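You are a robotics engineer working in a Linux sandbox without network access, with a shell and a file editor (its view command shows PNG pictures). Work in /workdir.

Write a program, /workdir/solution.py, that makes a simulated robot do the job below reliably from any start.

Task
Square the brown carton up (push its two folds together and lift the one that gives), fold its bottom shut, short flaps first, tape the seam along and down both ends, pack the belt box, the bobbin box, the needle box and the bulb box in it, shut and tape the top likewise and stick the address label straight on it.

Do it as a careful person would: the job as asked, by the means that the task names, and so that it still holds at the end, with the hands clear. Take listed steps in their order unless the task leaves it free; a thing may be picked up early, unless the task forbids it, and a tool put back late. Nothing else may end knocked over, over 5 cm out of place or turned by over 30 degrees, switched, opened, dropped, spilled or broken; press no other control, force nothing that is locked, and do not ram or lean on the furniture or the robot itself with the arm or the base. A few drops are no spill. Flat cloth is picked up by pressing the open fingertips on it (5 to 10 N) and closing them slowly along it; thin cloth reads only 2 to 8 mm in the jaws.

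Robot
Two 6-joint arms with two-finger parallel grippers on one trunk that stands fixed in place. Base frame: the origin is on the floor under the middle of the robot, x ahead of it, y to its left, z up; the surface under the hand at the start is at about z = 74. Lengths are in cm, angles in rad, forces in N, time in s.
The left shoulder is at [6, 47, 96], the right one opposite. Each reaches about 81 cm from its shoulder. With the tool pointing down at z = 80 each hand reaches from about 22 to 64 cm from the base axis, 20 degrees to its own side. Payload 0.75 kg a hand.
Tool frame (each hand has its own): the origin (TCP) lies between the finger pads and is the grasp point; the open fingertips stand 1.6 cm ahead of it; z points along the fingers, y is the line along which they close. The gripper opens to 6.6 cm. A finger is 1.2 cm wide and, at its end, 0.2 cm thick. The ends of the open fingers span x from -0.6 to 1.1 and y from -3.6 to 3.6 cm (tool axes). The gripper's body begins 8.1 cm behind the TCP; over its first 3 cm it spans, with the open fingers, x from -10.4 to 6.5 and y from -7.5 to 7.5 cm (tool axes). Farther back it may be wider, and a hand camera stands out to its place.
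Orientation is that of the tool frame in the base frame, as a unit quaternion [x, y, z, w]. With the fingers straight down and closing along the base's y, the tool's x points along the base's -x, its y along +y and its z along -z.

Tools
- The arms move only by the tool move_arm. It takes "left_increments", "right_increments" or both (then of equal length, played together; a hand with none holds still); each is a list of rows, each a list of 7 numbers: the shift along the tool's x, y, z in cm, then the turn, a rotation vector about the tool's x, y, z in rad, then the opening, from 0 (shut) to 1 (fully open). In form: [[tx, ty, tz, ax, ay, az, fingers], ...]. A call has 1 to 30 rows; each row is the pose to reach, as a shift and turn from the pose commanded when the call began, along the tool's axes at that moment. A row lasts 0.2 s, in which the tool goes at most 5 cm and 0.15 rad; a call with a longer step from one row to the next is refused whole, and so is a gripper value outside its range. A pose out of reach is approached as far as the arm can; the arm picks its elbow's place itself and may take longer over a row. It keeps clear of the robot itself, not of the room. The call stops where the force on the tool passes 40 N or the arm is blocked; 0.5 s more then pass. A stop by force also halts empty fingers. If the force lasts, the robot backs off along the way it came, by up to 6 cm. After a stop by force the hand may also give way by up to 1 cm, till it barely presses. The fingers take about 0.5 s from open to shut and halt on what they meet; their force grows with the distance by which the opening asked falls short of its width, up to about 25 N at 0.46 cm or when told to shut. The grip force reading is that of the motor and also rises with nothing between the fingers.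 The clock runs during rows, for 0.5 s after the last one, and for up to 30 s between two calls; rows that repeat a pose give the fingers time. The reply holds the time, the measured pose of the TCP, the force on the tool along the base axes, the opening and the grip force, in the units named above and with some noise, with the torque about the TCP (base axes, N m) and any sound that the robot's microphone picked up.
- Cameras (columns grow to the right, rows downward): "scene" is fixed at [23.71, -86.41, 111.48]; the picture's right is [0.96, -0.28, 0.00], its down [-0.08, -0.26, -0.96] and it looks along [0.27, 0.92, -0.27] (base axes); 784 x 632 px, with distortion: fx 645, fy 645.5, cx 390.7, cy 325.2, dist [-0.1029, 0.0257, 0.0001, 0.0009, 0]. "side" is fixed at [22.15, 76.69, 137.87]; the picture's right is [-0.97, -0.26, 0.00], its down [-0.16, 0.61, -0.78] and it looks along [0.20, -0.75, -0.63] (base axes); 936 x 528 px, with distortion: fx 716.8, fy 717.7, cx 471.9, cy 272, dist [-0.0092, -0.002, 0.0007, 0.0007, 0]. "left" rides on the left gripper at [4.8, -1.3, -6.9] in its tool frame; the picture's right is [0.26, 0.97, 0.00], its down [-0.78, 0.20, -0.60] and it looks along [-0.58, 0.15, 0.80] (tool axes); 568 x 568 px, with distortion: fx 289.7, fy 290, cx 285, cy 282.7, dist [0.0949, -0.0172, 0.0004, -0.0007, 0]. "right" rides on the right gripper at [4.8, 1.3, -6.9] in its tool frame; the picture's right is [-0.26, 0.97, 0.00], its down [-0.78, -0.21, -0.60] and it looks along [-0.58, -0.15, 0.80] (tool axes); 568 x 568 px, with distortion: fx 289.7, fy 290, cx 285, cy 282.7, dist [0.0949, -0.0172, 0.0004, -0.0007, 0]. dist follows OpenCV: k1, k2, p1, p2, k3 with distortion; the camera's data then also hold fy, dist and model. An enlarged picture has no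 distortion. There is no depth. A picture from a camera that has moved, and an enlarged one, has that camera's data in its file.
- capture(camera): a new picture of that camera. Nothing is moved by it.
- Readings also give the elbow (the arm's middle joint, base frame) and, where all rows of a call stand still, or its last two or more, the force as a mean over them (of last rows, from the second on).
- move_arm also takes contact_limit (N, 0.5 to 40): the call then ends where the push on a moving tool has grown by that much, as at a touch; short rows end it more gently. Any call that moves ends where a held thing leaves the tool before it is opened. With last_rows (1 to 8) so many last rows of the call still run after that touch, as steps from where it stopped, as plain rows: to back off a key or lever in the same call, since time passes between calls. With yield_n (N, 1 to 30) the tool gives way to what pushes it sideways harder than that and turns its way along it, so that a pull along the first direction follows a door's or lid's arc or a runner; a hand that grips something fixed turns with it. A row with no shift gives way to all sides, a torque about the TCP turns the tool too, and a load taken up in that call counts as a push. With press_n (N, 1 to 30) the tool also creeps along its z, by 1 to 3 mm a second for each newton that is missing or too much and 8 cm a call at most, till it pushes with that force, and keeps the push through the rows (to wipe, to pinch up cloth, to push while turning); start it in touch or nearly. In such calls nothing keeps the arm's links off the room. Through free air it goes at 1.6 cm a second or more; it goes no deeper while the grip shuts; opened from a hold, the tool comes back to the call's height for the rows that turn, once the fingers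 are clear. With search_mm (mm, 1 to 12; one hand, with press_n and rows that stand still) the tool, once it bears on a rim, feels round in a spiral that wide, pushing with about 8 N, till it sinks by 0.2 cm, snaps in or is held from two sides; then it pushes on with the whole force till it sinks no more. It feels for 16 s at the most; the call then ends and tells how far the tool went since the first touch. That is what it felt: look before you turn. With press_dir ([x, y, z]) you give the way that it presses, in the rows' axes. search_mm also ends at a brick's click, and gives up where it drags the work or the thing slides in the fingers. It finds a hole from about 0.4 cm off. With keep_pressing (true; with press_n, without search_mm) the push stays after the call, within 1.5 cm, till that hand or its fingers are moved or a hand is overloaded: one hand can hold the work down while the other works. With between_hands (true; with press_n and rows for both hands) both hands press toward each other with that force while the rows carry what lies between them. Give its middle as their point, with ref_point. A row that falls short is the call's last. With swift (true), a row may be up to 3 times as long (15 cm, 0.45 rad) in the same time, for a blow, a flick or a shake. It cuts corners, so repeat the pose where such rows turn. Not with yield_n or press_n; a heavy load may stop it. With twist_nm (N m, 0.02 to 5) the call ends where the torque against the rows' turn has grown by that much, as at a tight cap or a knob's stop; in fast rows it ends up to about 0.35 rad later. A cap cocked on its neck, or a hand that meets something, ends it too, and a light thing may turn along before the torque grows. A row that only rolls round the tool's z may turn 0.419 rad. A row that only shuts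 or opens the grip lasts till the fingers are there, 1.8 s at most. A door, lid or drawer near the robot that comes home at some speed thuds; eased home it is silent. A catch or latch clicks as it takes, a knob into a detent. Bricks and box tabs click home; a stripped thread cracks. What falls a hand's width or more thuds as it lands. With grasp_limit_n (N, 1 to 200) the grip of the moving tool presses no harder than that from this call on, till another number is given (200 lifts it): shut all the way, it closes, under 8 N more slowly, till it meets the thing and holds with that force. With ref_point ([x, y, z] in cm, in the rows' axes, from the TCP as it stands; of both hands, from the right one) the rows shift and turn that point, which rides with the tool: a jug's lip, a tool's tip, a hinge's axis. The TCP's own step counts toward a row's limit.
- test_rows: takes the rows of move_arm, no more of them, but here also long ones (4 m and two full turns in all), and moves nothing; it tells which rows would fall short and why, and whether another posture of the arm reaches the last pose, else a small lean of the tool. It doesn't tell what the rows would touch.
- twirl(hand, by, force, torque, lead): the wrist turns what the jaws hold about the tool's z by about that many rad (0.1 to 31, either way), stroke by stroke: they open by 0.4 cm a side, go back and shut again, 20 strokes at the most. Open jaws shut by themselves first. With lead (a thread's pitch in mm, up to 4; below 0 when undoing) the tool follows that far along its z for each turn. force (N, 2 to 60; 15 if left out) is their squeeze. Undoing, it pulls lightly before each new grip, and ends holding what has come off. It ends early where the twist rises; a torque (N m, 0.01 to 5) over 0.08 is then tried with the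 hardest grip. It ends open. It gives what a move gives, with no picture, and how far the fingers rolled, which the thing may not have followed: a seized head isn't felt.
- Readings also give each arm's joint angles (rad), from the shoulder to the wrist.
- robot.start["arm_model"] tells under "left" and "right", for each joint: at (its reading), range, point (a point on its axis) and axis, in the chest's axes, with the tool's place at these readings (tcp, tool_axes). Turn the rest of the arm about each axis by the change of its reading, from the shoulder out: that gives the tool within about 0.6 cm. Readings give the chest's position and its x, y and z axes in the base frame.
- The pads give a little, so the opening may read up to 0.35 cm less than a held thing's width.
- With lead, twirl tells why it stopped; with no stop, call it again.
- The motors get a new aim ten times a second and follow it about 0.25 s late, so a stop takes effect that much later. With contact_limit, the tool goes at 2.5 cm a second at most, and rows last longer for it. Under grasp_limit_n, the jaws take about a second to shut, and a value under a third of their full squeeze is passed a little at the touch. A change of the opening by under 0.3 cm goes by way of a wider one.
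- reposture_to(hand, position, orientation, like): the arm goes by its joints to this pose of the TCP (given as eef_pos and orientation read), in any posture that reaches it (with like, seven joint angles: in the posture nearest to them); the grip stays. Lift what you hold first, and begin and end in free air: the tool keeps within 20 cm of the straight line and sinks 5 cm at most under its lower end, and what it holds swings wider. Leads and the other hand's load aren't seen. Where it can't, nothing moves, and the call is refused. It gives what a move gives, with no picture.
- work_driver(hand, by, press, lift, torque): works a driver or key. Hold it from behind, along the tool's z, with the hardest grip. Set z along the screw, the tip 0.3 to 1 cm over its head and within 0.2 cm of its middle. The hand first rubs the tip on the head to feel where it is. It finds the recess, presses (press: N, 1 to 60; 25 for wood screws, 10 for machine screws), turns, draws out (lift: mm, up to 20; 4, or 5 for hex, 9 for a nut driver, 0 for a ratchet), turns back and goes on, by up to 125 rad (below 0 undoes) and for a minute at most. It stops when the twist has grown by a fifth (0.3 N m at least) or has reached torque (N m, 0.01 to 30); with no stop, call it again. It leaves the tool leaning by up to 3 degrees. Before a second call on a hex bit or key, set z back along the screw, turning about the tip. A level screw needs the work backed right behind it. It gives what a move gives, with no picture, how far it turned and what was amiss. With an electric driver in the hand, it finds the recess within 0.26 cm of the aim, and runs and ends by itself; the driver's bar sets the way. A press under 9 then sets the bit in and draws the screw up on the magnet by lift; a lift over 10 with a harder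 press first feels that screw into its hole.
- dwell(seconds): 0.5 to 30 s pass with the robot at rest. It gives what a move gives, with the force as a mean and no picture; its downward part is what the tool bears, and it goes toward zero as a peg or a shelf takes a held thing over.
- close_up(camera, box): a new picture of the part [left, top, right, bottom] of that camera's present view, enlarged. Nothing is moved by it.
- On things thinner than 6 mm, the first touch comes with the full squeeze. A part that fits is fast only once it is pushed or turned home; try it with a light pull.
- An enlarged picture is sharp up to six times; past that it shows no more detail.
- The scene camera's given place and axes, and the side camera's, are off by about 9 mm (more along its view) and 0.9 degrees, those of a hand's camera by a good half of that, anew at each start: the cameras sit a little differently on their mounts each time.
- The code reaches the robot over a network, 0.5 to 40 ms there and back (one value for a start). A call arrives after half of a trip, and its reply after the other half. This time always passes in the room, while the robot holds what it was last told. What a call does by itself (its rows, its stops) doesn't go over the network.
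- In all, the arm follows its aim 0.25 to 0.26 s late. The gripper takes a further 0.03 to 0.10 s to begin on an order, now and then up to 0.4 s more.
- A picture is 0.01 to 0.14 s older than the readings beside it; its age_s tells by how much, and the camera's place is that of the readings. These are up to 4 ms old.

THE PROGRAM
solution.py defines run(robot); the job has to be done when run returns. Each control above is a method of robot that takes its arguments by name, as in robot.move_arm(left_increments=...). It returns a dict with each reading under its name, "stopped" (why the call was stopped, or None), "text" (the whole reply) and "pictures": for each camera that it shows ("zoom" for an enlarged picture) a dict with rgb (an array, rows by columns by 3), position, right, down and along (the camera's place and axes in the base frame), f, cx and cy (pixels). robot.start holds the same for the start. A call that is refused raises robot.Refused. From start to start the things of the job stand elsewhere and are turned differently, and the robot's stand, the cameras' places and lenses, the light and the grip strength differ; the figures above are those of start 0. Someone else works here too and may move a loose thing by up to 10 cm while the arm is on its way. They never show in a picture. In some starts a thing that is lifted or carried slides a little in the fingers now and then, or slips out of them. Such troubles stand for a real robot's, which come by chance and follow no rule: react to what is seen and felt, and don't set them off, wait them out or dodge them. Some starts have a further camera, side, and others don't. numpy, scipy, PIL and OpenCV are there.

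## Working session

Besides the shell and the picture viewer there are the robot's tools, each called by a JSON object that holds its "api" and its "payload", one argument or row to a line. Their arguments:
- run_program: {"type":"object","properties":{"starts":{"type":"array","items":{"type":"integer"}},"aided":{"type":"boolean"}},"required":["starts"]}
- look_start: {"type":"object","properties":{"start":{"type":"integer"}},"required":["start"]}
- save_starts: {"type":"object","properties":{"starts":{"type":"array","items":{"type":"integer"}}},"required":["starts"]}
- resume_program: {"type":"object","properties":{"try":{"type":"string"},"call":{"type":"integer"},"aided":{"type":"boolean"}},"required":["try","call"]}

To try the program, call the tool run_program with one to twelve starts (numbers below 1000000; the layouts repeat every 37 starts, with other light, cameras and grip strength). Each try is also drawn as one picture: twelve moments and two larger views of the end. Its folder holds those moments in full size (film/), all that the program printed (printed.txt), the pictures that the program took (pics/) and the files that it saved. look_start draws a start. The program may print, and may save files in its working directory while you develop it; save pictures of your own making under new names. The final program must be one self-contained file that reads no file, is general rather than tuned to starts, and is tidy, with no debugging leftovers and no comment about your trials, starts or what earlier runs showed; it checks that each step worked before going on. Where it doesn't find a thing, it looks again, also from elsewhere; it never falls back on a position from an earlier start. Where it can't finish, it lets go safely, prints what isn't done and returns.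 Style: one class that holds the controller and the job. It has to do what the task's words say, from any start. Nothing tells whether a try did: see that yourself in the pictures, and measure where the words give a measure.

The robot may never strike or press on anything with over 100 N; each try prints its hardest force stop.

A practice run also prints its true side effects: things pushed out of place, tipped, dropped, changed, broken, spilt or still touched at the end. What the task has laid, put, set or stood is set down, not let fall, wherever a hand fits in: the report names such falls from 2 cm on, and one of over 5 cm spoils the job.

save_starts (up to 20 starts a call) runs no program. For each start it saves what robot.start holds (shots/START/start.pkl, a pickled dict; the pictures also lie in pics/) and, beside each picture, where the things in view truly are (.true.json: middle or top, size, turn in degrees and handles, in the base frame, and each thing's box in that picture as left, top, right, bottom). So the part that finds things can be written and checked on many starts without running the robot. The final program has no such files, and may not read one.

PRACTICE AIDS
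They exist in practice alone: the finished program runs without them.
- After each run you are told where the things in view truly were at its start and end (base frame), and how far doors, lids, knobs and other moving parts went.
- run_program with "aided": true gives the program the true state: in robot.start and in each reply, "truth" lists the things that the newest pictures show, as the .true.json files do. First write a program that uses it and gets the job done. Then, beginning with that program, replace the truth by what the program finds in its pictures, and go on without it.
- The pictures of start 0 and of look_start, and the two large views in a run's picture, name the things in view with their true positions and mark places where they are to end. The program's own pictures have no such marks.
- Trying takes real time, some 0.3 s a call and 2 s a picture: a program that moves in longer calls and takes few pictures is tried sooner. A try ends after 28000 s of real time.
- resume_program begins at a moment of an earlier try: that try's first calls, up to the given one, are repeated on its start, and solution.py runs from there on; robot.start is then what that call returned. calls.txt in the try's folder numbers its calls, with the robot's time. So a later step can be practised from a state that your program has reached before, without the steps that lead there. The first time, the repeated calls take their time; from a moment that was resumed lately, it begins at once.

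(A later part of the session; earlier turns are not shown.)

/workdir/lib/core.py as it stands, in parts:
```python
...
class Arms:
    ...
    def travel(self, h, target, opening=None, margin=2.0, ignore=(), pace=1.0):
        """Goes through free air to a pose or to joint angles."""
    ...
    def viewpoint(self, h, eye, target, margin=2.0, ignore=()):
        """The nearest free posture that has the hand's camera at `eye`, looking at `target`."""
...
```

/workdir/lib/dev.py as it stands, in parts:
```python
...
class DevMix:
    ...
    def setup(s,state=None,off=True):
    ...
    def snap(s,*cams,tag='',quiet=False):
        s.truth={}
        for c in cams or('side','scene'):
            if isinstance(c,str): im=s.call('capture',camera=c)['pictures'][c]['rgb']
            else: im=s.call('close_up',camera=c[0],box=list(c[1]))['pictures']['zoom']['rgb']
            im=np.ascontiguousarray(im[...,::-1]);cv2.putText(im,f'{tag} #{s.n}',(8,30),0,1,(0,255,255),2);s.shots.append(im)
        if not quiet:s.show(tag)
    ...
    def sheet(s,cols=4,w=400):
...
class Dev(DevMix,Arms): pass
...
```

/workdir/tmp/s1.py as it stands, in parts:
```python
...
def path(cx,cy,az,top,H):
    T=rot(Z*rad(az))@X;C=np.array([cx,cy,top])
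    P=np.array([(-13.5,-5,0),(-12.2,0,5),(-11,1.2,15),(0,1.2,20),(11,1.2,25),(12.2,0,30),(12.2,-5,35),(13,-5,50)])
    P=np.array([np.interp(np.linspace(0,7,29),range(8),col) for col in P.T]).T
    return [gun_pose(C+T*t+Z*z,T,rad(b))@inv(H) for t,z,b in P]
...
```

```bash
cd /workdir; cat lib/dev.py lib/job0.py dry.py; cat solution.py
```

```text
import pickle,os
from core import *
np.set_printoptions(precision=2,suppress=True,linewidth=200)
OFF0={'left':rad([-0.84,-0.66,0.18,1.59,0.91,-0.5]),'right':rad([-1.4,-0.12,-0.42,0.7,3.84,-3.76])}
class DevMix:
    n=0
    def __init__(s,robot):
        if 'left' not in robot.start.get('pictures',{}) or 'arm_model' not in robot.start or 'right' not in robot.start['pictures']:
            st=pickle.load(open('/workdir/shots/0/start.pkl','rb'));real=robot.start
            class R: pass
            r=R();r.start=st;super().__init__(r);s.robot=robot
            if 'left_eef_pos' in real: s.last=real
        else: super().__init__(robot)
    def setup(s,state=None,off=True):
        s.shots=[];s.truth={};s.log=[]
        if state:
            d=pickle.load(open('/workdir/runs/'+state+'.pkl','rb'))
            if 'K' in d:
                s.offset=d['dq'];s.commanded=d['cmd'];s.aim=d['q'];s.opening=d['open'];s.n=d['n'];s.last=d['last']
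            else: d.pop('limits',0);s.__dict__.update(d)
        elif off:
            s.offset=dict(OFF0)
            for h in HANDS:s.resync(h)
        return s
    def save(s,name):
        if isinstance(s.robot,Fake): return
        d={k:v for k,v in s.__dict__.items() if k not in('robot','shots','log')};d['n']=s.n
        d['last']={k:v for k,v in s.last.items() if k!='pictures'}
        pickle.dump(d,open(name+'.pkl','wb'));print('saved',name,'at call',s.n)
    def call(s,name,**kw):
        s.n+=1
        if isinstance(s.robot,Fake):
            s.last=dict(s.last)
            for h in HANDS:
                q=np.zeros(7);q[JOINTS]=s.aim[h]-s.offset[h];s.last[h+'_joint angles']=q;T=s.fk(h,q[JOINTS]);s.last[h+'_eef_pos']=T[:3,3];s.last[h+'_orientation']=Rotation.from_matrix(T[:3,:3]).as_quat()
                if h+'_increments' in kw:
                    a=np.array([[0]*7]+kw[h+'_increments']);step=np.linalg.norm(np.diff(a[:,:3],axis=0),axis=1).max()
                    tn=max(np.linalg.norm(rotvec(rot(p[3:6]).T@rot(q_[3:6]))) for p,q_ in zip(a,a[1:]))
                    if step>5 or tn>.15: print('DRY: long row',s.n,h,step,tn)
            z={'rgb':np.zeros((10,10,3),np.uint8)}
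            return dict(s.last,stopped=None,pictures={k:z for k in('zoom','left','right','side','scene')})
        r=super().call(name,**kw)
        for t in r.get('truth',[]):s.truth[t['name']]=t
        if name=='move_arm':
            extra=[l for l in r['text'].split('\n') if not l.startswith(('left_','right_','chest','t:','stops so far')) and 'joints allow' not in l]
            if extra: print('   !',s.n,str(extra)[:260])
            for h in HANDS:
                if h+'_increments' in kw:
                    s.log.append((h,s.n,s.aim[h].copy(),s.joints(h),s.drift[h].copy()))
                    if np.abs(s.joints(h)-s.aim[h]).max()>.3: print('   joint miss',h,s.joints(h),s.aim[h])
        return r
    def force(s,h): return np.array(s.last[h+'_contact_force'])
    def rep(s,tag='',hands=HANDS):
        if isinstance(s.robot,Fake):
            print(tag,*[f"{h[0]} q{s.aim[h].round(1)} "+str({k:round(float(v[0]),1) for k,v in s.clearance(h,s.aim[h],detail=True).items() if v[0]<2}) for h in hands]);return
        print(tag,'#%d'%s.n,*[f"{h[0]}: tip {s.tip_at(h).round(1)} err {(s.at(h)[:3,3]-s.goal(h)[:3,3]).round(1)} F {s.force(h).round(0)} g {s.gap(h)}" for h in hands])
    def snap(s,*cams,tag='',quiet=False):
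        s.truth={}
        for c in cams or('side','scene'):
            if isinstance(c,str): im=s.call('capture',camera=c)['pictures'][c]['rgb']
            else: im=s.call('close_up',camera=c[0],box=list(c[1]))['pictures']['zoom']['rgb']
            im=np.ascontiguousarray(im[...,::-1]);cv2.putText(im,f'{tag} #{s.n}',(8,30),0,1,(0,255,255),2);s.shots.append(im)
        if not quiet:s.show(tag)
    def show(s,tag=''):
        o=[]
        for n,t in sorted(s.truth.items()):
            if 'now' in t:
                if abs(t['now'])>.6 and n not in('brown carton back wall',): o.append(''.join(w[0] for w in n.split()[2:])+':%g'%t['now'])
            elif n in('brown carton','red tape gun') or ('tape' in n):o.append(f"{n[-6:]}{t.get('centre')}y{t.get('yaw')}t{t.get('tilt')}")
        if o:print('   T',tag,' '.join(o))
    def sheet(s,cols=4,w=400):
        if isinstance(s.robot,Fake): return
        if os.path.exists('/workdir/tmp/m.png'): os.remove('/workdir/tmp/m.png')
        pickle.dump(s.log,open('log.pkl','wb'))
        ims=[cv2.resize(i,(w,int(i.shape[0]*w/i.shape[1])),interpolation=cv2.INTER_AREA) for i in s.shots]
        if not ims:return
        H=max(i.shape[0] for i in ims);cols=min(cols,len(ims));M=np.zeros((H*((len(ims)+cols-1)//cols),cols*w,3),np.uint8)
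        for k,i in enumerate(ims):M[k//cols*H:k//cols*H+i.shape[0],k%cols*w:k%cols*w+w]=i
        cv2.imwrite('/workdir/tmp/m.png',M)
class Dev(DevMix,Arms): pass
class Fake:
    """offline stand-in for the robot"""
    def __init__(s,start=0): s.start=pickle.load(open(f'/workdir/shots/{start}/start.pkl','rb'))
GUN_SPH=np.array([(-13.5,-1.7,0,2),(-10,-1.7,0,2),(3.4,.2,0,6),(13.9,-5.3,1.5,1.7),(13.9,-5.3,-1.5,1.7),(10.5,-3,0,3)])
ROLLER=np.array([13.9,-5.3,0.1])
def gun_pose(roller,T,b):
    x=-Z*np.cos(b)-T*np.sin(b);y=-T*np.cos(b)+Z*np.sin(b);R=np.c_[x,y,np.cross(x,y)]
    return pose(np.asarray(roller,float)-R@ROLLER,R)

def lying(c,default=((47.7,2.2),6)):
    t=c.truth.get('brown carton',{'centre':[*default[0],0],'yaw':default[1]-90});yaw=rad(t['yaw']+90);u=rot([0,0,yaw])@Y;v=rot([0,0,yaw])@X
    M=np.array(t['centre'],float);M[2]=74.2
    return u,v,M+11*u,M-11*u
COR=np.array([(a,b,d) for a in(-11,11) for b in(-7.5,7.5) for d in(-12.65,12.65)])
def Kof(xy,yaw,tipping,lift=0):
    R=rot(Z*rad(yaw))@rot(Y*rad(tipping))@np.c_[Y,Z,X]
    return pose([*xy,TABLE+lift-(COR@R.T)[:,2].min()],R)
def tr(c,*names):
    for n in names:
        t=c.truth.get('brown carton'+(' '+n if n else ''))
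        if t: print('   ',n,{k:v for k,v in t.items() if k in('centre','pivot','axis','now','top','yaw','tilt')})

def lean(az,pitch,roll=0):
    """tool pointing toward azimuth az, pitch deg below horizontal, housing up at roll 0"""
    return rot(Z*rad(az))@rot(Y*rad(pitch+90))@rot(Z*rad(roll))
from dev import *
HALF=np.array([11.17,7.67]);HINGE=(4.7,5.1)
def frame(xy,az,z): return pose([*xy,z],rot(Z*rad(az)))
def flap(K,axis,sign,phi):
    """frame at the hinge's middle: x along the hinge, y out of the outer face, z toward the free edge"""
    n=np.eye(3)[axis]*sign;f=rad(phi)
    return K@pose(n*HALF[axis]+Z*HINGE[axis],axes(Z*np.cos(f)-n*np.sin(f),n*np.cos(f)+Z*np.sin(f)))
def parts(K,short=0,long=0):
    o={}
    for axis in(0,1):
        for sign in(-1,1):
            F=flap(K,axis,sign,0);w=2*HALF[1-axis]
            o[f'carton wall {axis}{sign}']=block(apply(F,[0,0,-5]),[w,.35,10],F[:3,:3])
            F=flap(K,axis,sign,(short,long)[axis])
            o[f'carton flap {axis}{sign}']=block(apply(F,[0,0,3.75]),[w,.35,7.5],F[:3,:3])
    return o
def drop(c,prefix):
    for k in[k for k in c.solids if k.startswith(prefix)]: del c.solids[k]
def true_carton(c,default):
    t=c.truth
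    if 'brown carton' not in t: return default
    yaw=t['brown carton']['yaw'];n=rot(Z*rad(yaw+90))@X;p=np.array(t['brown carton']['centre'],float)
    ins=t.get('brown carton inside')
    if ins: ctr=np.array([*ins['top'][:2],p[2]])
    else: ctr=p+n*7.67*np.sign(n@(default[:3,3]-p))
    return pose(ctr,rot(Z*rad(yaw%180 if yaw%180>60 else yaw%180+180)))
def worst(c,h,poses,**k):
    Q=c.ik(h,np.array(poses));lee=c.leeway(Q)
    if lee.min()<=0: return f'{h} UNREACHABLE {lee.round(2)}'
    return f'{h} lee {lee.min():.2f} '+str({k:round(float(v.min()),1) for k,v in c.clearance(h,Q,detail=True,**k).items() if v.min()<2})
import sys; sys.path.insert(0,'/workdir/lib')
from dev import *
import runpy
runpy.run_path('/workdir/solution.py')['run'](Fake())
import sys; sys.path.insert(0,'/workdir/lib')
from job0 import *
SC=('scene',(160,160,560,500));SD=('side',(400,100,760,400))
def run(robot):
    c=Dev(robot).setup('059_start0/set')
    try: job(c)
    finally: c.sheet(4,400)
BOX={'needle':((33.5,30.6),2,(7,4,2.4)),'bobbin':((43.8,26.5),-89,(9.5,4.5,2.8)),'belt':((52.2,27.6),-84,(11,5,3)),'bulb':((34.1,22.1),7,(6.8,3.4,3.4))}
def job(c):
    K=frame((39.35,2.5),181,79.3);dry=isinstance(c.robot,Fake)
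    drop(c,'carton');c.solids.update(parts(K));c.solids['tray']=block([42.3,26.9,74.6],[30,20,1.2],rot(Z*rad(4)))
    for n,(p,a,s) in BOX.items(): c.solids['box '+n]=block([*p,74.4+s[2]/2],s,rot(Z*rad(a)))
    def W(h,phi,up=0):
        s=-1 if h==LEFT else 1
        return tip(apply(flap(K,1,s,phi),[0,-.5,5.5])+Z*up,K[:3,:3]@lean(-90*s,55))
    c.move(left=shift(c.goal(LEFT),Z*4+Y*2),right=shift(c.goal(RIGHT),Z*4-Y*2))
    for h in HANDS: c.travel(h,W(h,25,4),opening=0,margin=1.5)
    c.settle(*HANDS)
    c.move(**{h:W(h,25) for h in HANDS});c.rep('in');c.snap(SC,tag='in')
    c.move(**{h:[W(h,f) for f in(0,-25,-50,-75)] for h in HANDS},hold=5);c.rep('out');c.snap(SC,tag='out')
    c.move(**{h:[W(h,-45),W(h,-15),W(h,-10,6)] for h in HANDS});c.snap(SC,SD,tag='free')
    c.solids.update(parts(K,0,-35));c.travel(RIGHT,tip([35,-30,100],lean(30,70)),opening=1);c.save('spread')
    for name,slot,side,e,tilt,floor in(('needle',6.3,1.9,1,24,0),('bobbin',-6.3,1.3,1.6,24,0),('belt',0,1,1.9,0,0),('bulb',0,1.9,1,0,3)):
        p,a,s=BOX[name];B=frame(p,a,74.4+s[2]/2)
        G=tip([e,0,s[2]/2-1.6],lean(0,70));own=c.solids.pop('box '+name);op=min(1,(s[1]+1.8)/6.6)
        print(name,'pick',worst(c,LEFT,[shift(B@G,Z*z) for z in(0,3,8)],opening=op))
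        lift=(s[1]*np.sin(rad(tilt))+s[2]*np.cos(rad(tilt)))/2
        P=K@pose([slot,side,-4.55+floor+lift+.2],rot(Y*rad(-tilt*np.sign(slot)))@rot(Z*np.pi/2))
        print(name,'place',worst(c,LEFT,[shift(P@G,Z*z) for z in(0,3,6,9,12,15,19)],opening=(s[1]+.8)/6.6))
        c.solids['box '+name]=own
        c.travel(LEFT,shift(B@G,Z*5),opening=op,margin=1.5);c.settle(LEFT);c.solids.pop('box '+name)
        c.move(left=B@G,speed=5);c.move(grip={LEFT:0},hold=5,grasp_limit_n=12);c.rep('grip',[LEFT])
        c.move(left=shift(B@G,Z*6));c.load[LEFT]=np.array([[*apply(inv(G),[x,0,0]),2.6] for x in(-s[0]/2+2,0,s[0]/2-2)])
        I=shift(P@G,-K[:3,0]*slot*.3);c.travel(LEFT,shift(I,Z*18),margin=1.5);c.settle(LEFT);c.snap(SD,tag='over');print(c.truth.get(name+' box'),apply(c.at(LEFT)@inv(G),[0,0,0]))
        c.move(left=[shift(I,Z*2),shift(P@G,Z*1),P@G],hold=1);c.rep('down',[LEFT]);c.snap(SD,tag='down');print(c.truth.get(name+' box'),P[:3,3])
        c.move(grip={LEFT:(s[1]+.8)/6.6},hold=2);c.load[LEFT]=np.zeros((0,4));c.move(left=[shift(P@G,Z*2.5),shift(I,Z*5),shift(I,Z*17)]);c.snap('left',tag='up');print(c.truth.get(name+' box'))
        c.solids['box '+name]=block(apply(K,[slot,side,-4.55+floor+s[2]/2]),s,K[:3,:3]@rot(Z*np.pi/2));c.save(name)
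```

```bash
cd /workdir
for r in 047 048 053 054 057 058 059; do echo "#### $r"; sed -n '/^def job/,$p' runs/${r}_start0/solution.py; done
```

```text
#### 047
def job(c):
    c.limits[2,0]=.4
    n=rot(Z*rad(-4))@X;ctr=np.array([40.5,-4.2,91.3]);a=np.cross(Z,n)
    def W(h,phi,r,out=.3):
        s=1 if h==RIGHT else -1;f=rad(phi);m=a*s;lam=rad(np.interp(phi,[0,90,135,155],[45,30,12,0]))
        return tip(ctr-m*11+n*np.interp(phi,[90,120],[.5,1.5])+r*(np.sin(f)*m+np.cos(f)*Z)+out*(np.sin(f)*Z-np.cos(f)*m),axes(-Z+m*np.tan(lam)+n*.2,a))
    r=lambda f:np.interp(f,[0,90,135],[6.3,5,4])
    def go(*fs,out=.3): c.move(**{h:[W(h,f,r(f),out) for f in fs] for h in HANDS},speed=6,hold=1)
    go(105,120,135,145,155,out=0);c.rep(155);c.snap(SC,tag='155');c.call('dwell',seconds=20);go(135,120,100,75,60,out=1);c.snap(SC,tag='rel');c.save('short')
    c.move(left=shift(c.goal(LEFT),Y*14+Z*6-X*3),right=shift(c.goal(RIGHT),-Y*6+Z*6),speed=12)
    G0=tip(ctr-n*7.65+Z*5,axes(-Z+a*.4,n))
    c.travel(RIGHT,shift(G0,Z*4.5),opening=.5,margin=1);c.settle(RIGHT);c.move(right=G0);c.move(grip={RIGHT:0},hold=1)
    C=np.array([41,-8,91.3])
    way=[shift(turn_about(G0,ctr,Z*rad(64*s)),(C-ctr)*s+Z*z) for s,z in((0,.3),(.33,.3),(.66,.3),(1,.3),(1,-.3))]
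    c.move(right=way);c.move(grip={RIGHT:.4},hold=1);c.move(right=shift(c.goal(RIGHT),Z*5));c.snap(SC,tag='yaw')
    t=c.truth.get('brown carton',{'centre':[37.2,-14.6,0],'yaw':-30});L=rot(Z*rad(t['yaw']+90))@X;T=np.cross(Z,L);C=np.array(t['centre'],float)+L*7.65;C[2]=91.7;print(C,T)
    c.C,c.T,c.L=C,T,L;c.solids['carton']=block(C-Z*5.1,[22.5,15.6,25.2],np.c_[T,-L,Z])
    Rr={LEFT:lean(-90,30),RIGHT:lean(90,40)}
    def W(h,phi,out=.3):
        s=1 if h==LEFT else -1;f=rad(phi);r=np.interp(phi,[0,90],[6.3,5])
        return tip(C+L*s*7.65+r*(-s*L*np.sin(f)+Z*np.cos(f))+out*(np.sin(f)*Z+np.cos(f)*L*s),Rr[h])
    for h in HANDS:c.travel(h,W(h,0,2),opening=0,margin=1)
    c.settle(*HANDS);c.save('in')
    def go(*fs,out=.3): c.move(**{h:[W(h,f,out) for f in fs] for h in HANDS},speed=5,hold=2)
    for fs in((0,15),(30,45),(60,75,90)):
        go(*fs);c.rep(fs);c.snap(SC,tag=str(fs[-1]))
    c.snap(SD);c.call('dwell',seconds=15)
    c.move(left=tip(C-L*1.3+T*2+Z*.2,Rr[LEFT]),right=tip(C-L*5.5+Z*.3,Rr[RIGHT]),speed=4)
    c.move(left=tip(C-L*1.3+T*2-Z*.6,Rr[LEFT]),right=tip(C-L*9+Z*6,Rr[RIGHT]),hold=2);c.rep('held');c.snap(SC,SD,tag='held');c.save('held')
#### 048
def job(c):
    c.C=C=np.array([41.8,-7.7,91.9]);c.T=T=rot(Z*rad(146))@X;c.L=L=np.cross(T,Z)
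    G=pose([42.5,-39,76.9],rot(Z*rad(-13)));gx,gy=G[:3,0],G[:3,1]
    c.solids['gun']=block(G[:3,3],[31,13,6],G[:3,:3]);c.solids['feeder']=block([69,-27,78],[14,12,8])
    c.solids['carton']=block(C-Z*8.9,[22.5,15.6,17.8],np.c_[T,-L,Z])
    R=axes(-Z+gx*.05,-gy);p=apply(G,[-6.2,-1.9,-2.3])
    c.travel(RIGHT,tip(p-R[:,2]*8,R),opening=.8);c.settle(RIGHT)
    c.move(right=tip(p,R),hold=1);c.rep('down',[RIGHT])
    c.move(grip={RIGHT:0},hold=4);c.rep('shut',[RIGHT]);c.save('shut')
    for z in(8,16,22):
        c.move(right=tip(p+Z*z,R),speed=5,hold=4);c.snap(('scene',(160,160,700,630)))
    c.call('dwell',seconds=5);c.snap('scene');c.rep('up',[RIGHT])
    c.save('gun')
#### 053
def job(c):
    C,T,L,H=c.C,c.T,c.L,c.H
    W=lambda t,z,b:gun_pose(C+T*t+Z*z,T,rad(b))@inv(H)
    def go(tag,*ps,hold=1):
        c.move(right=[W(*p) for p in ps],speed=4,hold=hold)
        if tag: print(tag,'roller',((apply(c.at(RIGHT)@H,ROLLER)-C)@np.c_[T,L,Z]).round(1),c.force(RIGHT))
        return 'heard: rip' in c.last.get('text','')
    c.move(left=shift(c.goal(LEFT),-Z*.5))
    for t in(-9,-8,-7,-6):
        go('press',(-13,-6,0),(t,-6,0))
        rip=go('roll',(t,-3,0));c.snap(SC,tag=f'{t}');g=c.truth.get('red tape gun');print(g,(c.at(RIGHT)@H)[:3,3],(c.at(RIGHT)@H)[:3,0])
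        if rip: break
        go('',(-14,-3,0),(-14,-6,0))
    go('up',(t,-1,0));c.snap(SC,tag='up')
    go('edge',(t,0,3),(t,.3,5),(-8,0,10),(-6,0,15));c.snap(SC,tag='edge');c.save('edge')
    go('',(-6,4,15));c.snap(SC,tag='lift');c.snap(('right',(0,0,568,568)))
#### 054
def job(c):
    C,T,L,H=c.C,c.T,c.L,c.H
    W=lambda t,z,b:gun_pose(C+T*t+Z*z,T,rad(b))@inv(H)
    def go(tag,*ps,hold=1):
        c.move(right=[W(*p) for p in ps],speed=4,hold=hold)
        if tag: print(tag,'roller',((apply(c.at(RIGHT)@H,ROLLER)-C)@np.c_[T,L,Z]).round(1),c.force(RIGHT));c.rep('',[RIGHT])
        return 'heard: rip' in c.last.get('text','')
    G=c.goal(LEFT);p=apply(G,[0,0,TIP]);print(L,(p-C)@np.c_[T,L,Z])
    s=np.sign(L[1])
    q=C+L*s*6-T*1+Z*(p-C)[2]
    c.move(left=[shift(G,Z*2.5),tip(q+Z*2.5,G[:3,:3]),tip(q,G[:3,:3])]);c.snap(SC,tag='left')
    for t in(-3,0,3,6,9):
        go('',(t,0,15+(t+6)*1.5),hold=0) if isinstance(c.robot,Fake) else 0
        if isinstance(c.robot,Fake): c.rep(t,[RIGHT])
    go('top',(0,0,25),(10,0,45));c.snap(SC,SD,tag='top');c.save('top')
    go('wall',(11,0,50),(10.5,-.5,55),(9.5,-1.5,55),(9.2,-5.5,55));c.snap(SC,SD,tag='wall');c.save('wall')
    go('tilt',(10,-6,40));c.snap(SC,SD,tag='tilt')
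    go('tilt',(12,-7.5,30));c.snap(SC,SD,tag='tilt')
    go('off',(17,-7.5,30));c.snap(SC,SD,tag='off')
#### 057
def job(c):
    C,T,L,H=c.C,c.T,c.L,c.H
    W=lambda t,z,b:gun_pose(C+T*t+Z*z,T,rad(b))@inv(H)
    def go(tag,*ps,hold=1):
        c.move(right=[W(*p) for p in ps],speed=4,hold=hold)
        if tag: print(tag,'roller',((apply(c.at(RIGHT)@H,ROLLER)-C)@np.c_[T,L,Z]).round(1),c.force(RIGHT))
    go('edge',(10.7,-.3,52),(9.5,-1.2,58),(7.5,-2,60));c.snap(SC)
    go('wall',(7.5,-6,60));c.snap(SC);c.save('wall')
    go('ease',(11,-6.5,50));go('tilt',(12,-8,30))
    for t in(14,16,18): go(f'off{t}',(t,-8,30))
    c.save('cut')
    go('up',(18,6,30));c.move(left=shift(c.goal(LEFT),Z*6))
    c.travel(RIGHT,shift(W(-5,12,10),-Y*22))
    for eye in(C+T*24+L*10+Z*6,):
        q=c.viewpoint(LEFT,eye,C+T*11-Z*1);print(q)
        if q is not None: c.travel(LEFT,q,opening=1);c.snap(('left',(134,134,434,434)))
    c.save('taped')
#### 058
def job(c):
    c.travel(LEFT,tip([42,25,100],lean(-70,60)),opening=1)
    G=pose([42.5,-39,76.9],rot(Z*rad(-13)));gx,gy=G[:3,0],G[:3,1]
    R=axes(-Z+gx*.05,-gy);P=tip(apply(G,[-6.2,-1.9,-2.3]),R)
    head=apply(G,[15,-5.3,-2.9])
    def arc(a,up=0): return pose(turn_about(P,head,gy*rad(a))[:3,3]+Z*up,R)
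    c.travel(RIGHT,arc(46,3),pace=.6,margin=1);c.settle(RIGHT);c.snap(SC,tag='over')
    c.move(right=[arc(a) for a in(46,35,25)],speed=5);c.snap(SC,tag='25')
    c.move(right=[arc(a) for a in(15,7,0)],speed=5,hold=1);c.snap(SC,tag='down');c.rep('',[RIGHT])
    c.move(grip={RIGHT:.8},hold=2);c.load[RIGHT]=np.zeros((0,4));c.move(right=shift(P,Z*10));c.snap(SC,tag='up')
    c.solids['gun']=block(G[:3,3],[31,13,6],G[:3,:3]);c.save('back')
    K0=frame((41.8,-7.5),147,86.6);K1=frame((38,-2),180,95);K2=frame((36,1),180,79.3)
    F=pose([0,0,0],rot(Y*np.pi))
    def hands(K,delta,press):
        o={}
        for h,s,d in zip(HANDS,(-1,1),np.broadcast_to(delta,2)):
            R=axes(-s*Y*np.cos(rad(d))-Z*np.sin(rad(d)),-X*s)
            o[h]=K@tip(s*Y*(7.85-press)+X*1.5-Z*1,R)
        return o
    def go(way,press=2.5,**k):
        ok=c.move(**{h:[hands(K,d,press)[h] for K,d in way] for h in HANDS},**k);c.rep(ok)
    drop(c,'carton');c.solids['carton']=block(apply(K0,[0,0,-3.7]),[22.7,15.7,18],K0[:3,:3])
    D=np.array([42,63])
    for h in HANDS: c.travel(h,hands(K0,D,-1.5)[h],opening=1,margin=1.5)
    c.settle(*HANDS);c.snap(SC,tag='in');c.save('in')
    go([(K0,D)],speed=4,hold=1)
    go([(shift(K0,Z*3),D)],speed=6);c.snap(SC,tag='lift')
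    go([(blend(shift(K0,Z*3),K1,s),D+(35-D)*s*s) for s in(.33,.67,1)]);c.snap(SC,tag='mid')
    for aa in((15,30,45),(60,75,90),(105,120,135),(150,165,180)):
        go([(K1@pose([0,0,0],rot(Y*rad(a))),35*np.cos(rad(a))) for a in aa]);c.snap(SC,tag=str(aa[-1]))
    go([(blend(K1,shift(K2,Z*3),s)@F,-35) for s in(.5,1)]);c.snap(SC,tag='low');print(c.truth.get('brown carton'))
    go([(shift(K2,-Z*.3)@F,-35)],speed=4,hold=1);go([(K2@F,-35)],press=-2);c.snap(SC,tag='set');c.save('set')
#### 059
def job(c):
    K0=frame((41.8,-7.5),147,86.6);K1=frame((38,-2),180,95);K2=frame((39,2),180,79.3)
    F=pose([0,0,0],rot(Y*np.pi))
    def hands(K,d,gap,force):
        R=axes(Y*np.cos(rad(d))-Z*np.sin(rad(d)),X);n=K[:3,1];az=np.degrees(np.arctan2(-n[1],-n[0]))
        o={LEFT:K@tip(-Y*(8.2+gap)+X*1-Z*.5,R),RIGHT:tip(apply(K,Y*(8.2+gap)+X*1-Z*.5),lean(90+(az-90)*.25,35))}
        return {h:c.loaded(h,o[h],n*force*s) for h,s in zip(HANDS,(1,-1))}
    def go(way,gap=0,force=8,**k):
        ok=c.move(**{h:[hands(K,d,gap,force)[h] for K,d in way] for h in HANDS},**k);c.rep(ok)
    drop(c,'carton');c.solids['carton']=block(apply(K0,[0,0,-3.7]),[22.7,15.7,18],K0[:3,:3])
    D=38
    for h in HANDS: c.travel(h,hands(K0,D,1,0)[h],opening=float(h==LEFT),margin=1.5)
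    c.settle(*HANDS);c.snap(SC,tag='in');c.save('in');c.rep()
    go([(K0,D)],force=0,speed=4);go([(K0,D)],speed=4,hold=1)
    go([(shift(K0,Z*3),D)],speed=6);c.snap(SC,tag='lift')
    go([(blend(shift(K0,Z*3),K1,s),35) for s in(.33,.67,1)]);c.snap(SC,tag='mid')
    for aa in((15,30,45),(60,75,90),(105,120,135),(150,165,180)):
        go([(K1@pose([0,0,0],rot(Y*rad(a))),35*np.cos(rad(a))) for a in aa]);c.snap(SC,tag=str(aa[-1]))
    go([(blend(K1,shift(K2,Z*3),s)@F,-35) for s in(.5,1)]);c.snap(SC,tag='low');print(c.truth.get('brown carton'))
    go([(shift(K2,-Z*.3)@F,-35)],speed=4,hold=1);go([(K2@F,-35)],force=0);go([(K2@F,-35)],force=0,gap=2);c.snap(SC,tag='set');c.save('set')
```

```bash
cd /workdir; python -c "
import json,glob
f=sorted(glob.glob('shots/0/pics/*.true.json'));print(f)
d=json.load(open([x for x in f if 'side' in x][0]))
for t in (d if isinstance(d,list) else d.get('things',d)): print({k:v for k,v in t.items() if k!='box'})
"
```

```text
['shots/0/pics/000_left.true.json', 'shots/0/pics/000_right.true.json', 'shots/0/pics/000_scene.true.json', 'shots/0/pics/000_side.true.json']
{'name': 'brown carton', 'centre': [46.5, 1.4, 74.2], 'size': [22.0, 10.1, 0.4], 'yaw': -87.0, 'tilt': 0, 'foot_top_z': [74.0, 74.3]}
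{'name': 'belt box', 'centre': [52.2, 27.6, 75.9], 'size': [11.0, 5.0, 3.0], 'yaw': -84.0, 'tilt': 0, 'foot_top_z': [74.4, 77.4]}
{'name': 'brown carton inside', 'top': [42.0, 1.1, 81.8], 'size': [20.8, 13.8], 'yaw': -87.0}
{'name': 'bobbin box', 'centre': [43.8, 26.5, 75.8], 'size': [9.5, 4.5, 2.8], 'yaw': -89.0, 'tilt': 0, 'foot_top_z': [74.4, 77.2]}
{'name': 'needle box', 'centre': [33.5, 30.6, 75.6], 'size': [7.0, 4.0, 2.4], 'yaw': 2.0, 'tilt': 0, 'foot_top_z': [74.4, 76.8]}
{'name': 'bulb box', 'centre': [34.1, 22.1, 76.1], 'size': [6.8, 3.4, 3.4], 'yaw': 7.0, 'tilt': 0, 'foot_top_z': [74.4, 77.8]}
{'name': 'address label', 'centre': [67.2, -27.2, 81.5], 'size': [7.6, 11.4, 0.0], 'yaw': -101.0, 'tilt': 0, 'foot_top_z': [81.4, 81.6]}
{'name': 'brown carton back bottom flap', 'centre': [38.5, -14.1, 75.1], 'handles': [[35.7, -17.8, 75.1]], 'moves': 'turns', 'axis': [0.06, -1.0, 0.0], 'pivot': [42.3, -13.9, 75.1], 'now': 0.0, 'shut_open': [90.0, 0.0]}
{'name': 'brown carton right bottom flap', 'centre': [39.0, -17.6, 74.4], 'handles': [[35.9, -15.4, 74.4]], 'moves': 'turns', 'axis': [-0.06, 1.0, -0.03], 'pivot': [42.9, -17.4, 74.4], 'now': -0.0, 'shut_open': [90.0, 0.0]}
{'name': 'brown carton back wall', 'centre': [47.3, -13.6, 75.1], 'moves': 'turns', 'axis': [-1.0, -0.06, 0.0], 'pivot': [47.9, -24.6, 74.9], 'now': 178.0, 'shut_open': [90.0, 0.0]}
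{'name': 'brown carton front bottom flap', 'centre': [37.6, 0.9, 74.2], 'handles': [[34.4, 4.2, 74.2]], 'moves': 'turns', 'axis': [-0.06, 1.0, 0.0], 'pivot': [41.4, 1.1, 74.2], 'now': 0.0, 'shut_open': [90.0, 0.0]}
{'name': 'brown carton right wall', 'centre': [47.5, -17.1, 74.4], 'moves': 'turns', 'axis': [-1.0, -0.06, 0.0], 'pivot': [47.1, -9.6, 74.3], 'now': 2.0, 'shut_open': [90.0, 0.0]}
{'name': 'brown carton left bottom flap', 'centre': [37.8, 4.4, 74.8], 'handles': [[35.0, 1.8, 74.9]], 'moves': 'turns', 'axis': [0.06, -1.0, 0.03], 'pivot': [41.6, 4.6, 74.8], 'now': 0.0, 'shut_open': [90.0, 0.0]}
{'name': 'order tray', 'centre': [42.3, 26.9, 74.6], 'size': [20.0, 30.0, 1.2], 'yaw': -86.0, 'tilt': 0, 'foot_top_z': [74.0, 75.2]}
{'name': 'brown carton left wall', 'centre': [46.3, 4.9, 74.8], 'moves': 'turns', 'axis': [-1.0, -0.06, 0.0], 'pivot': [46.7, -2.6, 74.9], 'now': 2.0, 'shut_open': [90.0, 0.0]}
{'name': 'brown carton back top flap', 'centre': [56.2, -13.1, 75.1], 'handles': [[59.2, -12.9, 75.1]], 'moves': 'turns', 'axis': [-0.06, 1.0, 0.0], 'pivot': [52.4, -13.3, 75.1], 'now': 0.0, 'shut_open': [90.0, 0.0]}
```

```bash
cd /workdir; ls runs/060_start0 runs/060_start0/film; python - <<'E'
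import pickle
d=pickle.load(open('runs/060_start0/bulb.pkl','rb'))
for t in d['last'].get('truth',[]): 
    if 'label' in t['name'] or 'inside' in t['name'] or 'place' in t['name']: print(t)
print([t['name'] for t in d['last'].get('truth',[])])
import json,glob
names=set()
for f in glob.glob('shots/*/pics/*.true.json'):
    for t in json.load(open(f)): names.add((t['name'],tuple(sorted(t))))
for n in sorted(names): print(n)
E
```

```text
runs/060_start0:
belt.pkl
bobbin.pkl
bulb.pkl
calls.txt
film
film.png
log.pkl
needle.pkl
pics
printed.txt
solution.py
spread.pkl

runs/060_start0/film:
00_296s.png
01_312s.png
02_312s.png
03_330s.png
04_348s.png
05_367s.png
06_367s.png
07_389s.png
08_410s.png
09_431s.png
10_431s.png
11_436s.png
{'name': 'brown carton inside', 'top': [39.0, 2.1, 74.8], 'size': [20.8, 13.8], 'yaw': -178.0}
{'name': 'address label', 'centre': [67.2, -27.2, 81.5], 'size': [7.6, 11.4, 0.0], 'yaw': -101.0, 'tilt': 0, 'foot_top_z': [81.4, 81.6]}
['brown carton', 'belt box', 'brown carton inside', 'bobbin box', 'needle box', 'bulb box', 'address label', 'brown carton front top flap', 'brown carton left top flap', 'brown carton back top flap', 'brown carton right top flap', 'brown carton back wall', 'brown carton left wall', 'brown carton right wall', 'brown carton front bottom flap', 'brown carton left bottom flap']Traceback (most recent call last):
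  File "<stdin>", line 9, in <module>
TypeError: string indices must be integers, not 'str'
```

View /workdir/start0/pics/000_scene.png

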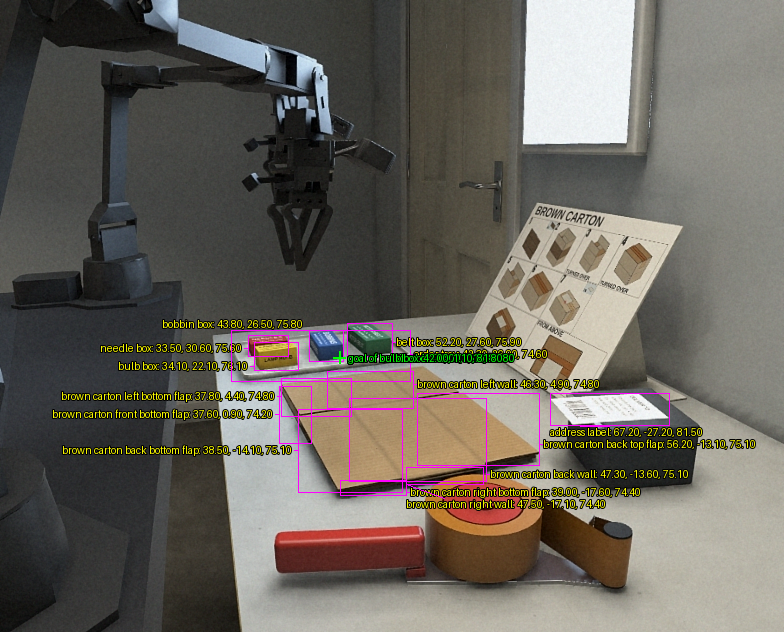

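```bash
cd /workdir; cat > solution.py <<'E'
import sys; sys.path.insert(0,'/workdir/lib')
from job0 import *
def run(robot):
    c=Dev(robot).setup('060_start0/bulb')
    try: job(c)
    finally: c.sheet(2,700)
def job(c):
    c.snap(('scene',(450,190,700,400)),('scene',(520,360,720,500)))
    for eye,t in(([55,-8,98],[72,-2,84]),([55,-27,90],[65,-27,81])):
        q=c.viewpoint(RIGHT,np.array(eye,float),t);print(q)
        if q is not None: c.travel(RIGHT,q,opening=1);c.snap('right')
E
python dry.py
```

```text
[0.5  0.85 0.94 0.81 0.73 0.48]
[ 0.54  0.93  0.92 -0.64  1.28 -0.21]
```

{"api": "resume_program", "payload": {
  "try": "060_start0",
  "call": 260,
  "aided": true
}}

```text
start 0: the program ran to its end; ended at 442 s after 6 calls; force stops 0; side effects: needle box was let fall 2 cm into its place; picture: runs/061_start0/film.png
truly, at the start (base frame, cm): brown carton middle [46.5, 1.4, 74.2], turned -87.0 degrees; belt box middle [52.2, 27.6, 75.9], turned -84.0 degrees; brown carton inside top [42.0, 1.1, 81.8], turned -87.0 degrees; bobbin box middle [43.8, 26.5, 75.8], turned -89.0 degrees; needle box middle [33.5, 30.6, 75.6], turned 2.0 degrees; bulb box middle [34.1, 22.1, 76.1], turned 7.0 degrees; address label middle [67.2, -27.2, 81.5], turned -101.0 degrees; brown carton back bottom flap middle [38.5, -14.1, 75.1], turned to 0.0 degrees (shut 90.0, open 0.0); brown carton right bottom flap middle [39.0, -17.6, 74.4], turned to -0.0 degrees (shut 90.0, open 0.0); brown carton back wall middle [47.3, -13.6, 75.1], turned to 178.0 degrees (shut 90.0, open 0.0); brown carton front bottom flap middle [37.6, 0.9, 74.2], turned to 0.0 degrees (shut 90.0, open 0.0); brown carton right wall middle [47.5, -17.1, 74.4], turned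 to 2.0 degrees (shut 90.0, open 0.0); brown carton left bottom flap middle [37.8, 4.4, 74.8], turned to 0.0 degrees (shut 90.0, open 0.0); order tray middle [42.3, 26.9, 74.6], turned -86.0 degrees; brown carton left wall middle [46.3, 4.9, 74.8], turned to 2.0 degrees (shut 90.0, open 0.0); brown carton back top flap middle [56.2, -13.1, 75.1], turned to 0.0 degrees (shut 90.0, open 0.0)
truly, at the end (base frame, cm): brown carton middle [40.3, -6.9, 79.2], turned -176.0 degrees; belt box middle [40.3, -0.4, 75.9], turned -87.0 degrees; bobbin box middle [47.1, 0.3, 76.2], turned -82.0 degrees; needle box middle [33.8, -1.7, 75.9], turned -87.0 degrees; bulb box middle [39.7, 0.2, 79.1], turned -91.0 degrees; address label middle [67.2, -27.2, 81.5], turned -101.0 degrees; label feeder middle [69.8, -27.7, 77.7], turned -101.0 degrees; brown carton front top flap middle [40.4, -9.0, 87.5], turned to -33.5 degrees (shut 90.0, open 0.0); brown carton back top flap middle [38.5, 10.6, 87.5], turned to -36.0 degrees (shut 90.0, open 0.0); brown carton left top flap middle [50.6, 1.5, 87.8], turned to -0.0 degrees (shut 90.0, open 0.0); brown carton right top flap middle [28.3, -0.1, 87.8], turned to 0.1 degrees (shut 90.0, open 0.0); red tape gun middle [43.7, -38.3, 76.9], turned -13.0 degrees; brown carton back wall middle [38.6, 8.4, 79.3], turned to 92.5 degrees (shut 90.0, open 0.0); brown carton left wall middle [50.6, 1.5, 79.3], turned to 87.5 degrees (shut 90.0, open 0.0); brown carton right wall middle [28.3, 0.0, 79.3], turned to 87.5 degrees (shut 90.0, open 0.0); brown carton front bottom flap middle [40.0, -3.1, 74.2], turned to 89.7 degrees (shut 90.0, open 0.0)
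truly, parts that move: brown carton back bottom flap turns from 90 (shut) to 0 (open) degrees: 0 at the start, 0 to 90.1 on the way, 90.1 at the end; brown carton right bottom flap turns from 90 (shut) to 0 (open) degrees: -0 at the start, -0 to 89.8 on the way, 89.8 at the end; brown carton back wall turns from 90 (shut) to 0 (open) degrees: 178 at the start, 92.5 to 178 on the way, 92.5 at the end; brown carton front bottom flap turns from 90 (shut) to 0 (open) degrees: 0 at the start, 0 to 89.7 on the way, 89.7 at the end; brown carton right wall turns from 90 (shut) to 0 (open) degrees: 2 at the start, 2 to 87.5 on the way, 87.5 at the end; brown carton left bottom flap turns from 90 (shut) to 0 (open) degrees: 0 at the start, 0 to 89.8 on the way, 89.8 at the end; brown carton left wall turns from 90 (shut) to 0 (open) degrees: 2 at the start, 2 to 87.5 on the way, 87.5 at the end; brown carton back top flap turns from 90 (shut) to 0 (open) degrees: 0 at the start, -71.8 to 0.5 on the way, -36 at the end
   T  carton[40.3, -6.9, 79.2]y-176.0t90 bbf:90.1 btf:-36 fbf:89.7 ftf:-33.5 lw:87.5 rbf:89.8 rw:87.5
[0.5  0.85 0.94 0.81 0.73 0.48]
   T  carton[40.3, -6.9, 79.2]y-176.0t90 bbf:90.1 btf:-36 fbf:89.7 ftf:-33.5 lbf:89.8 lw:87.5 rw:87.5
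[ 0.54  0.93  0.92 -0.64  1.28 -0.21]
   T  carton[40.3, -6.9, 79.2]y-176.0t90 btf:-36 fbf:89.7 ftf:-33.5 lw:87.5 rw:87.5 pe gun[43.7, -38.3, 76.9]y-13.0t0
```

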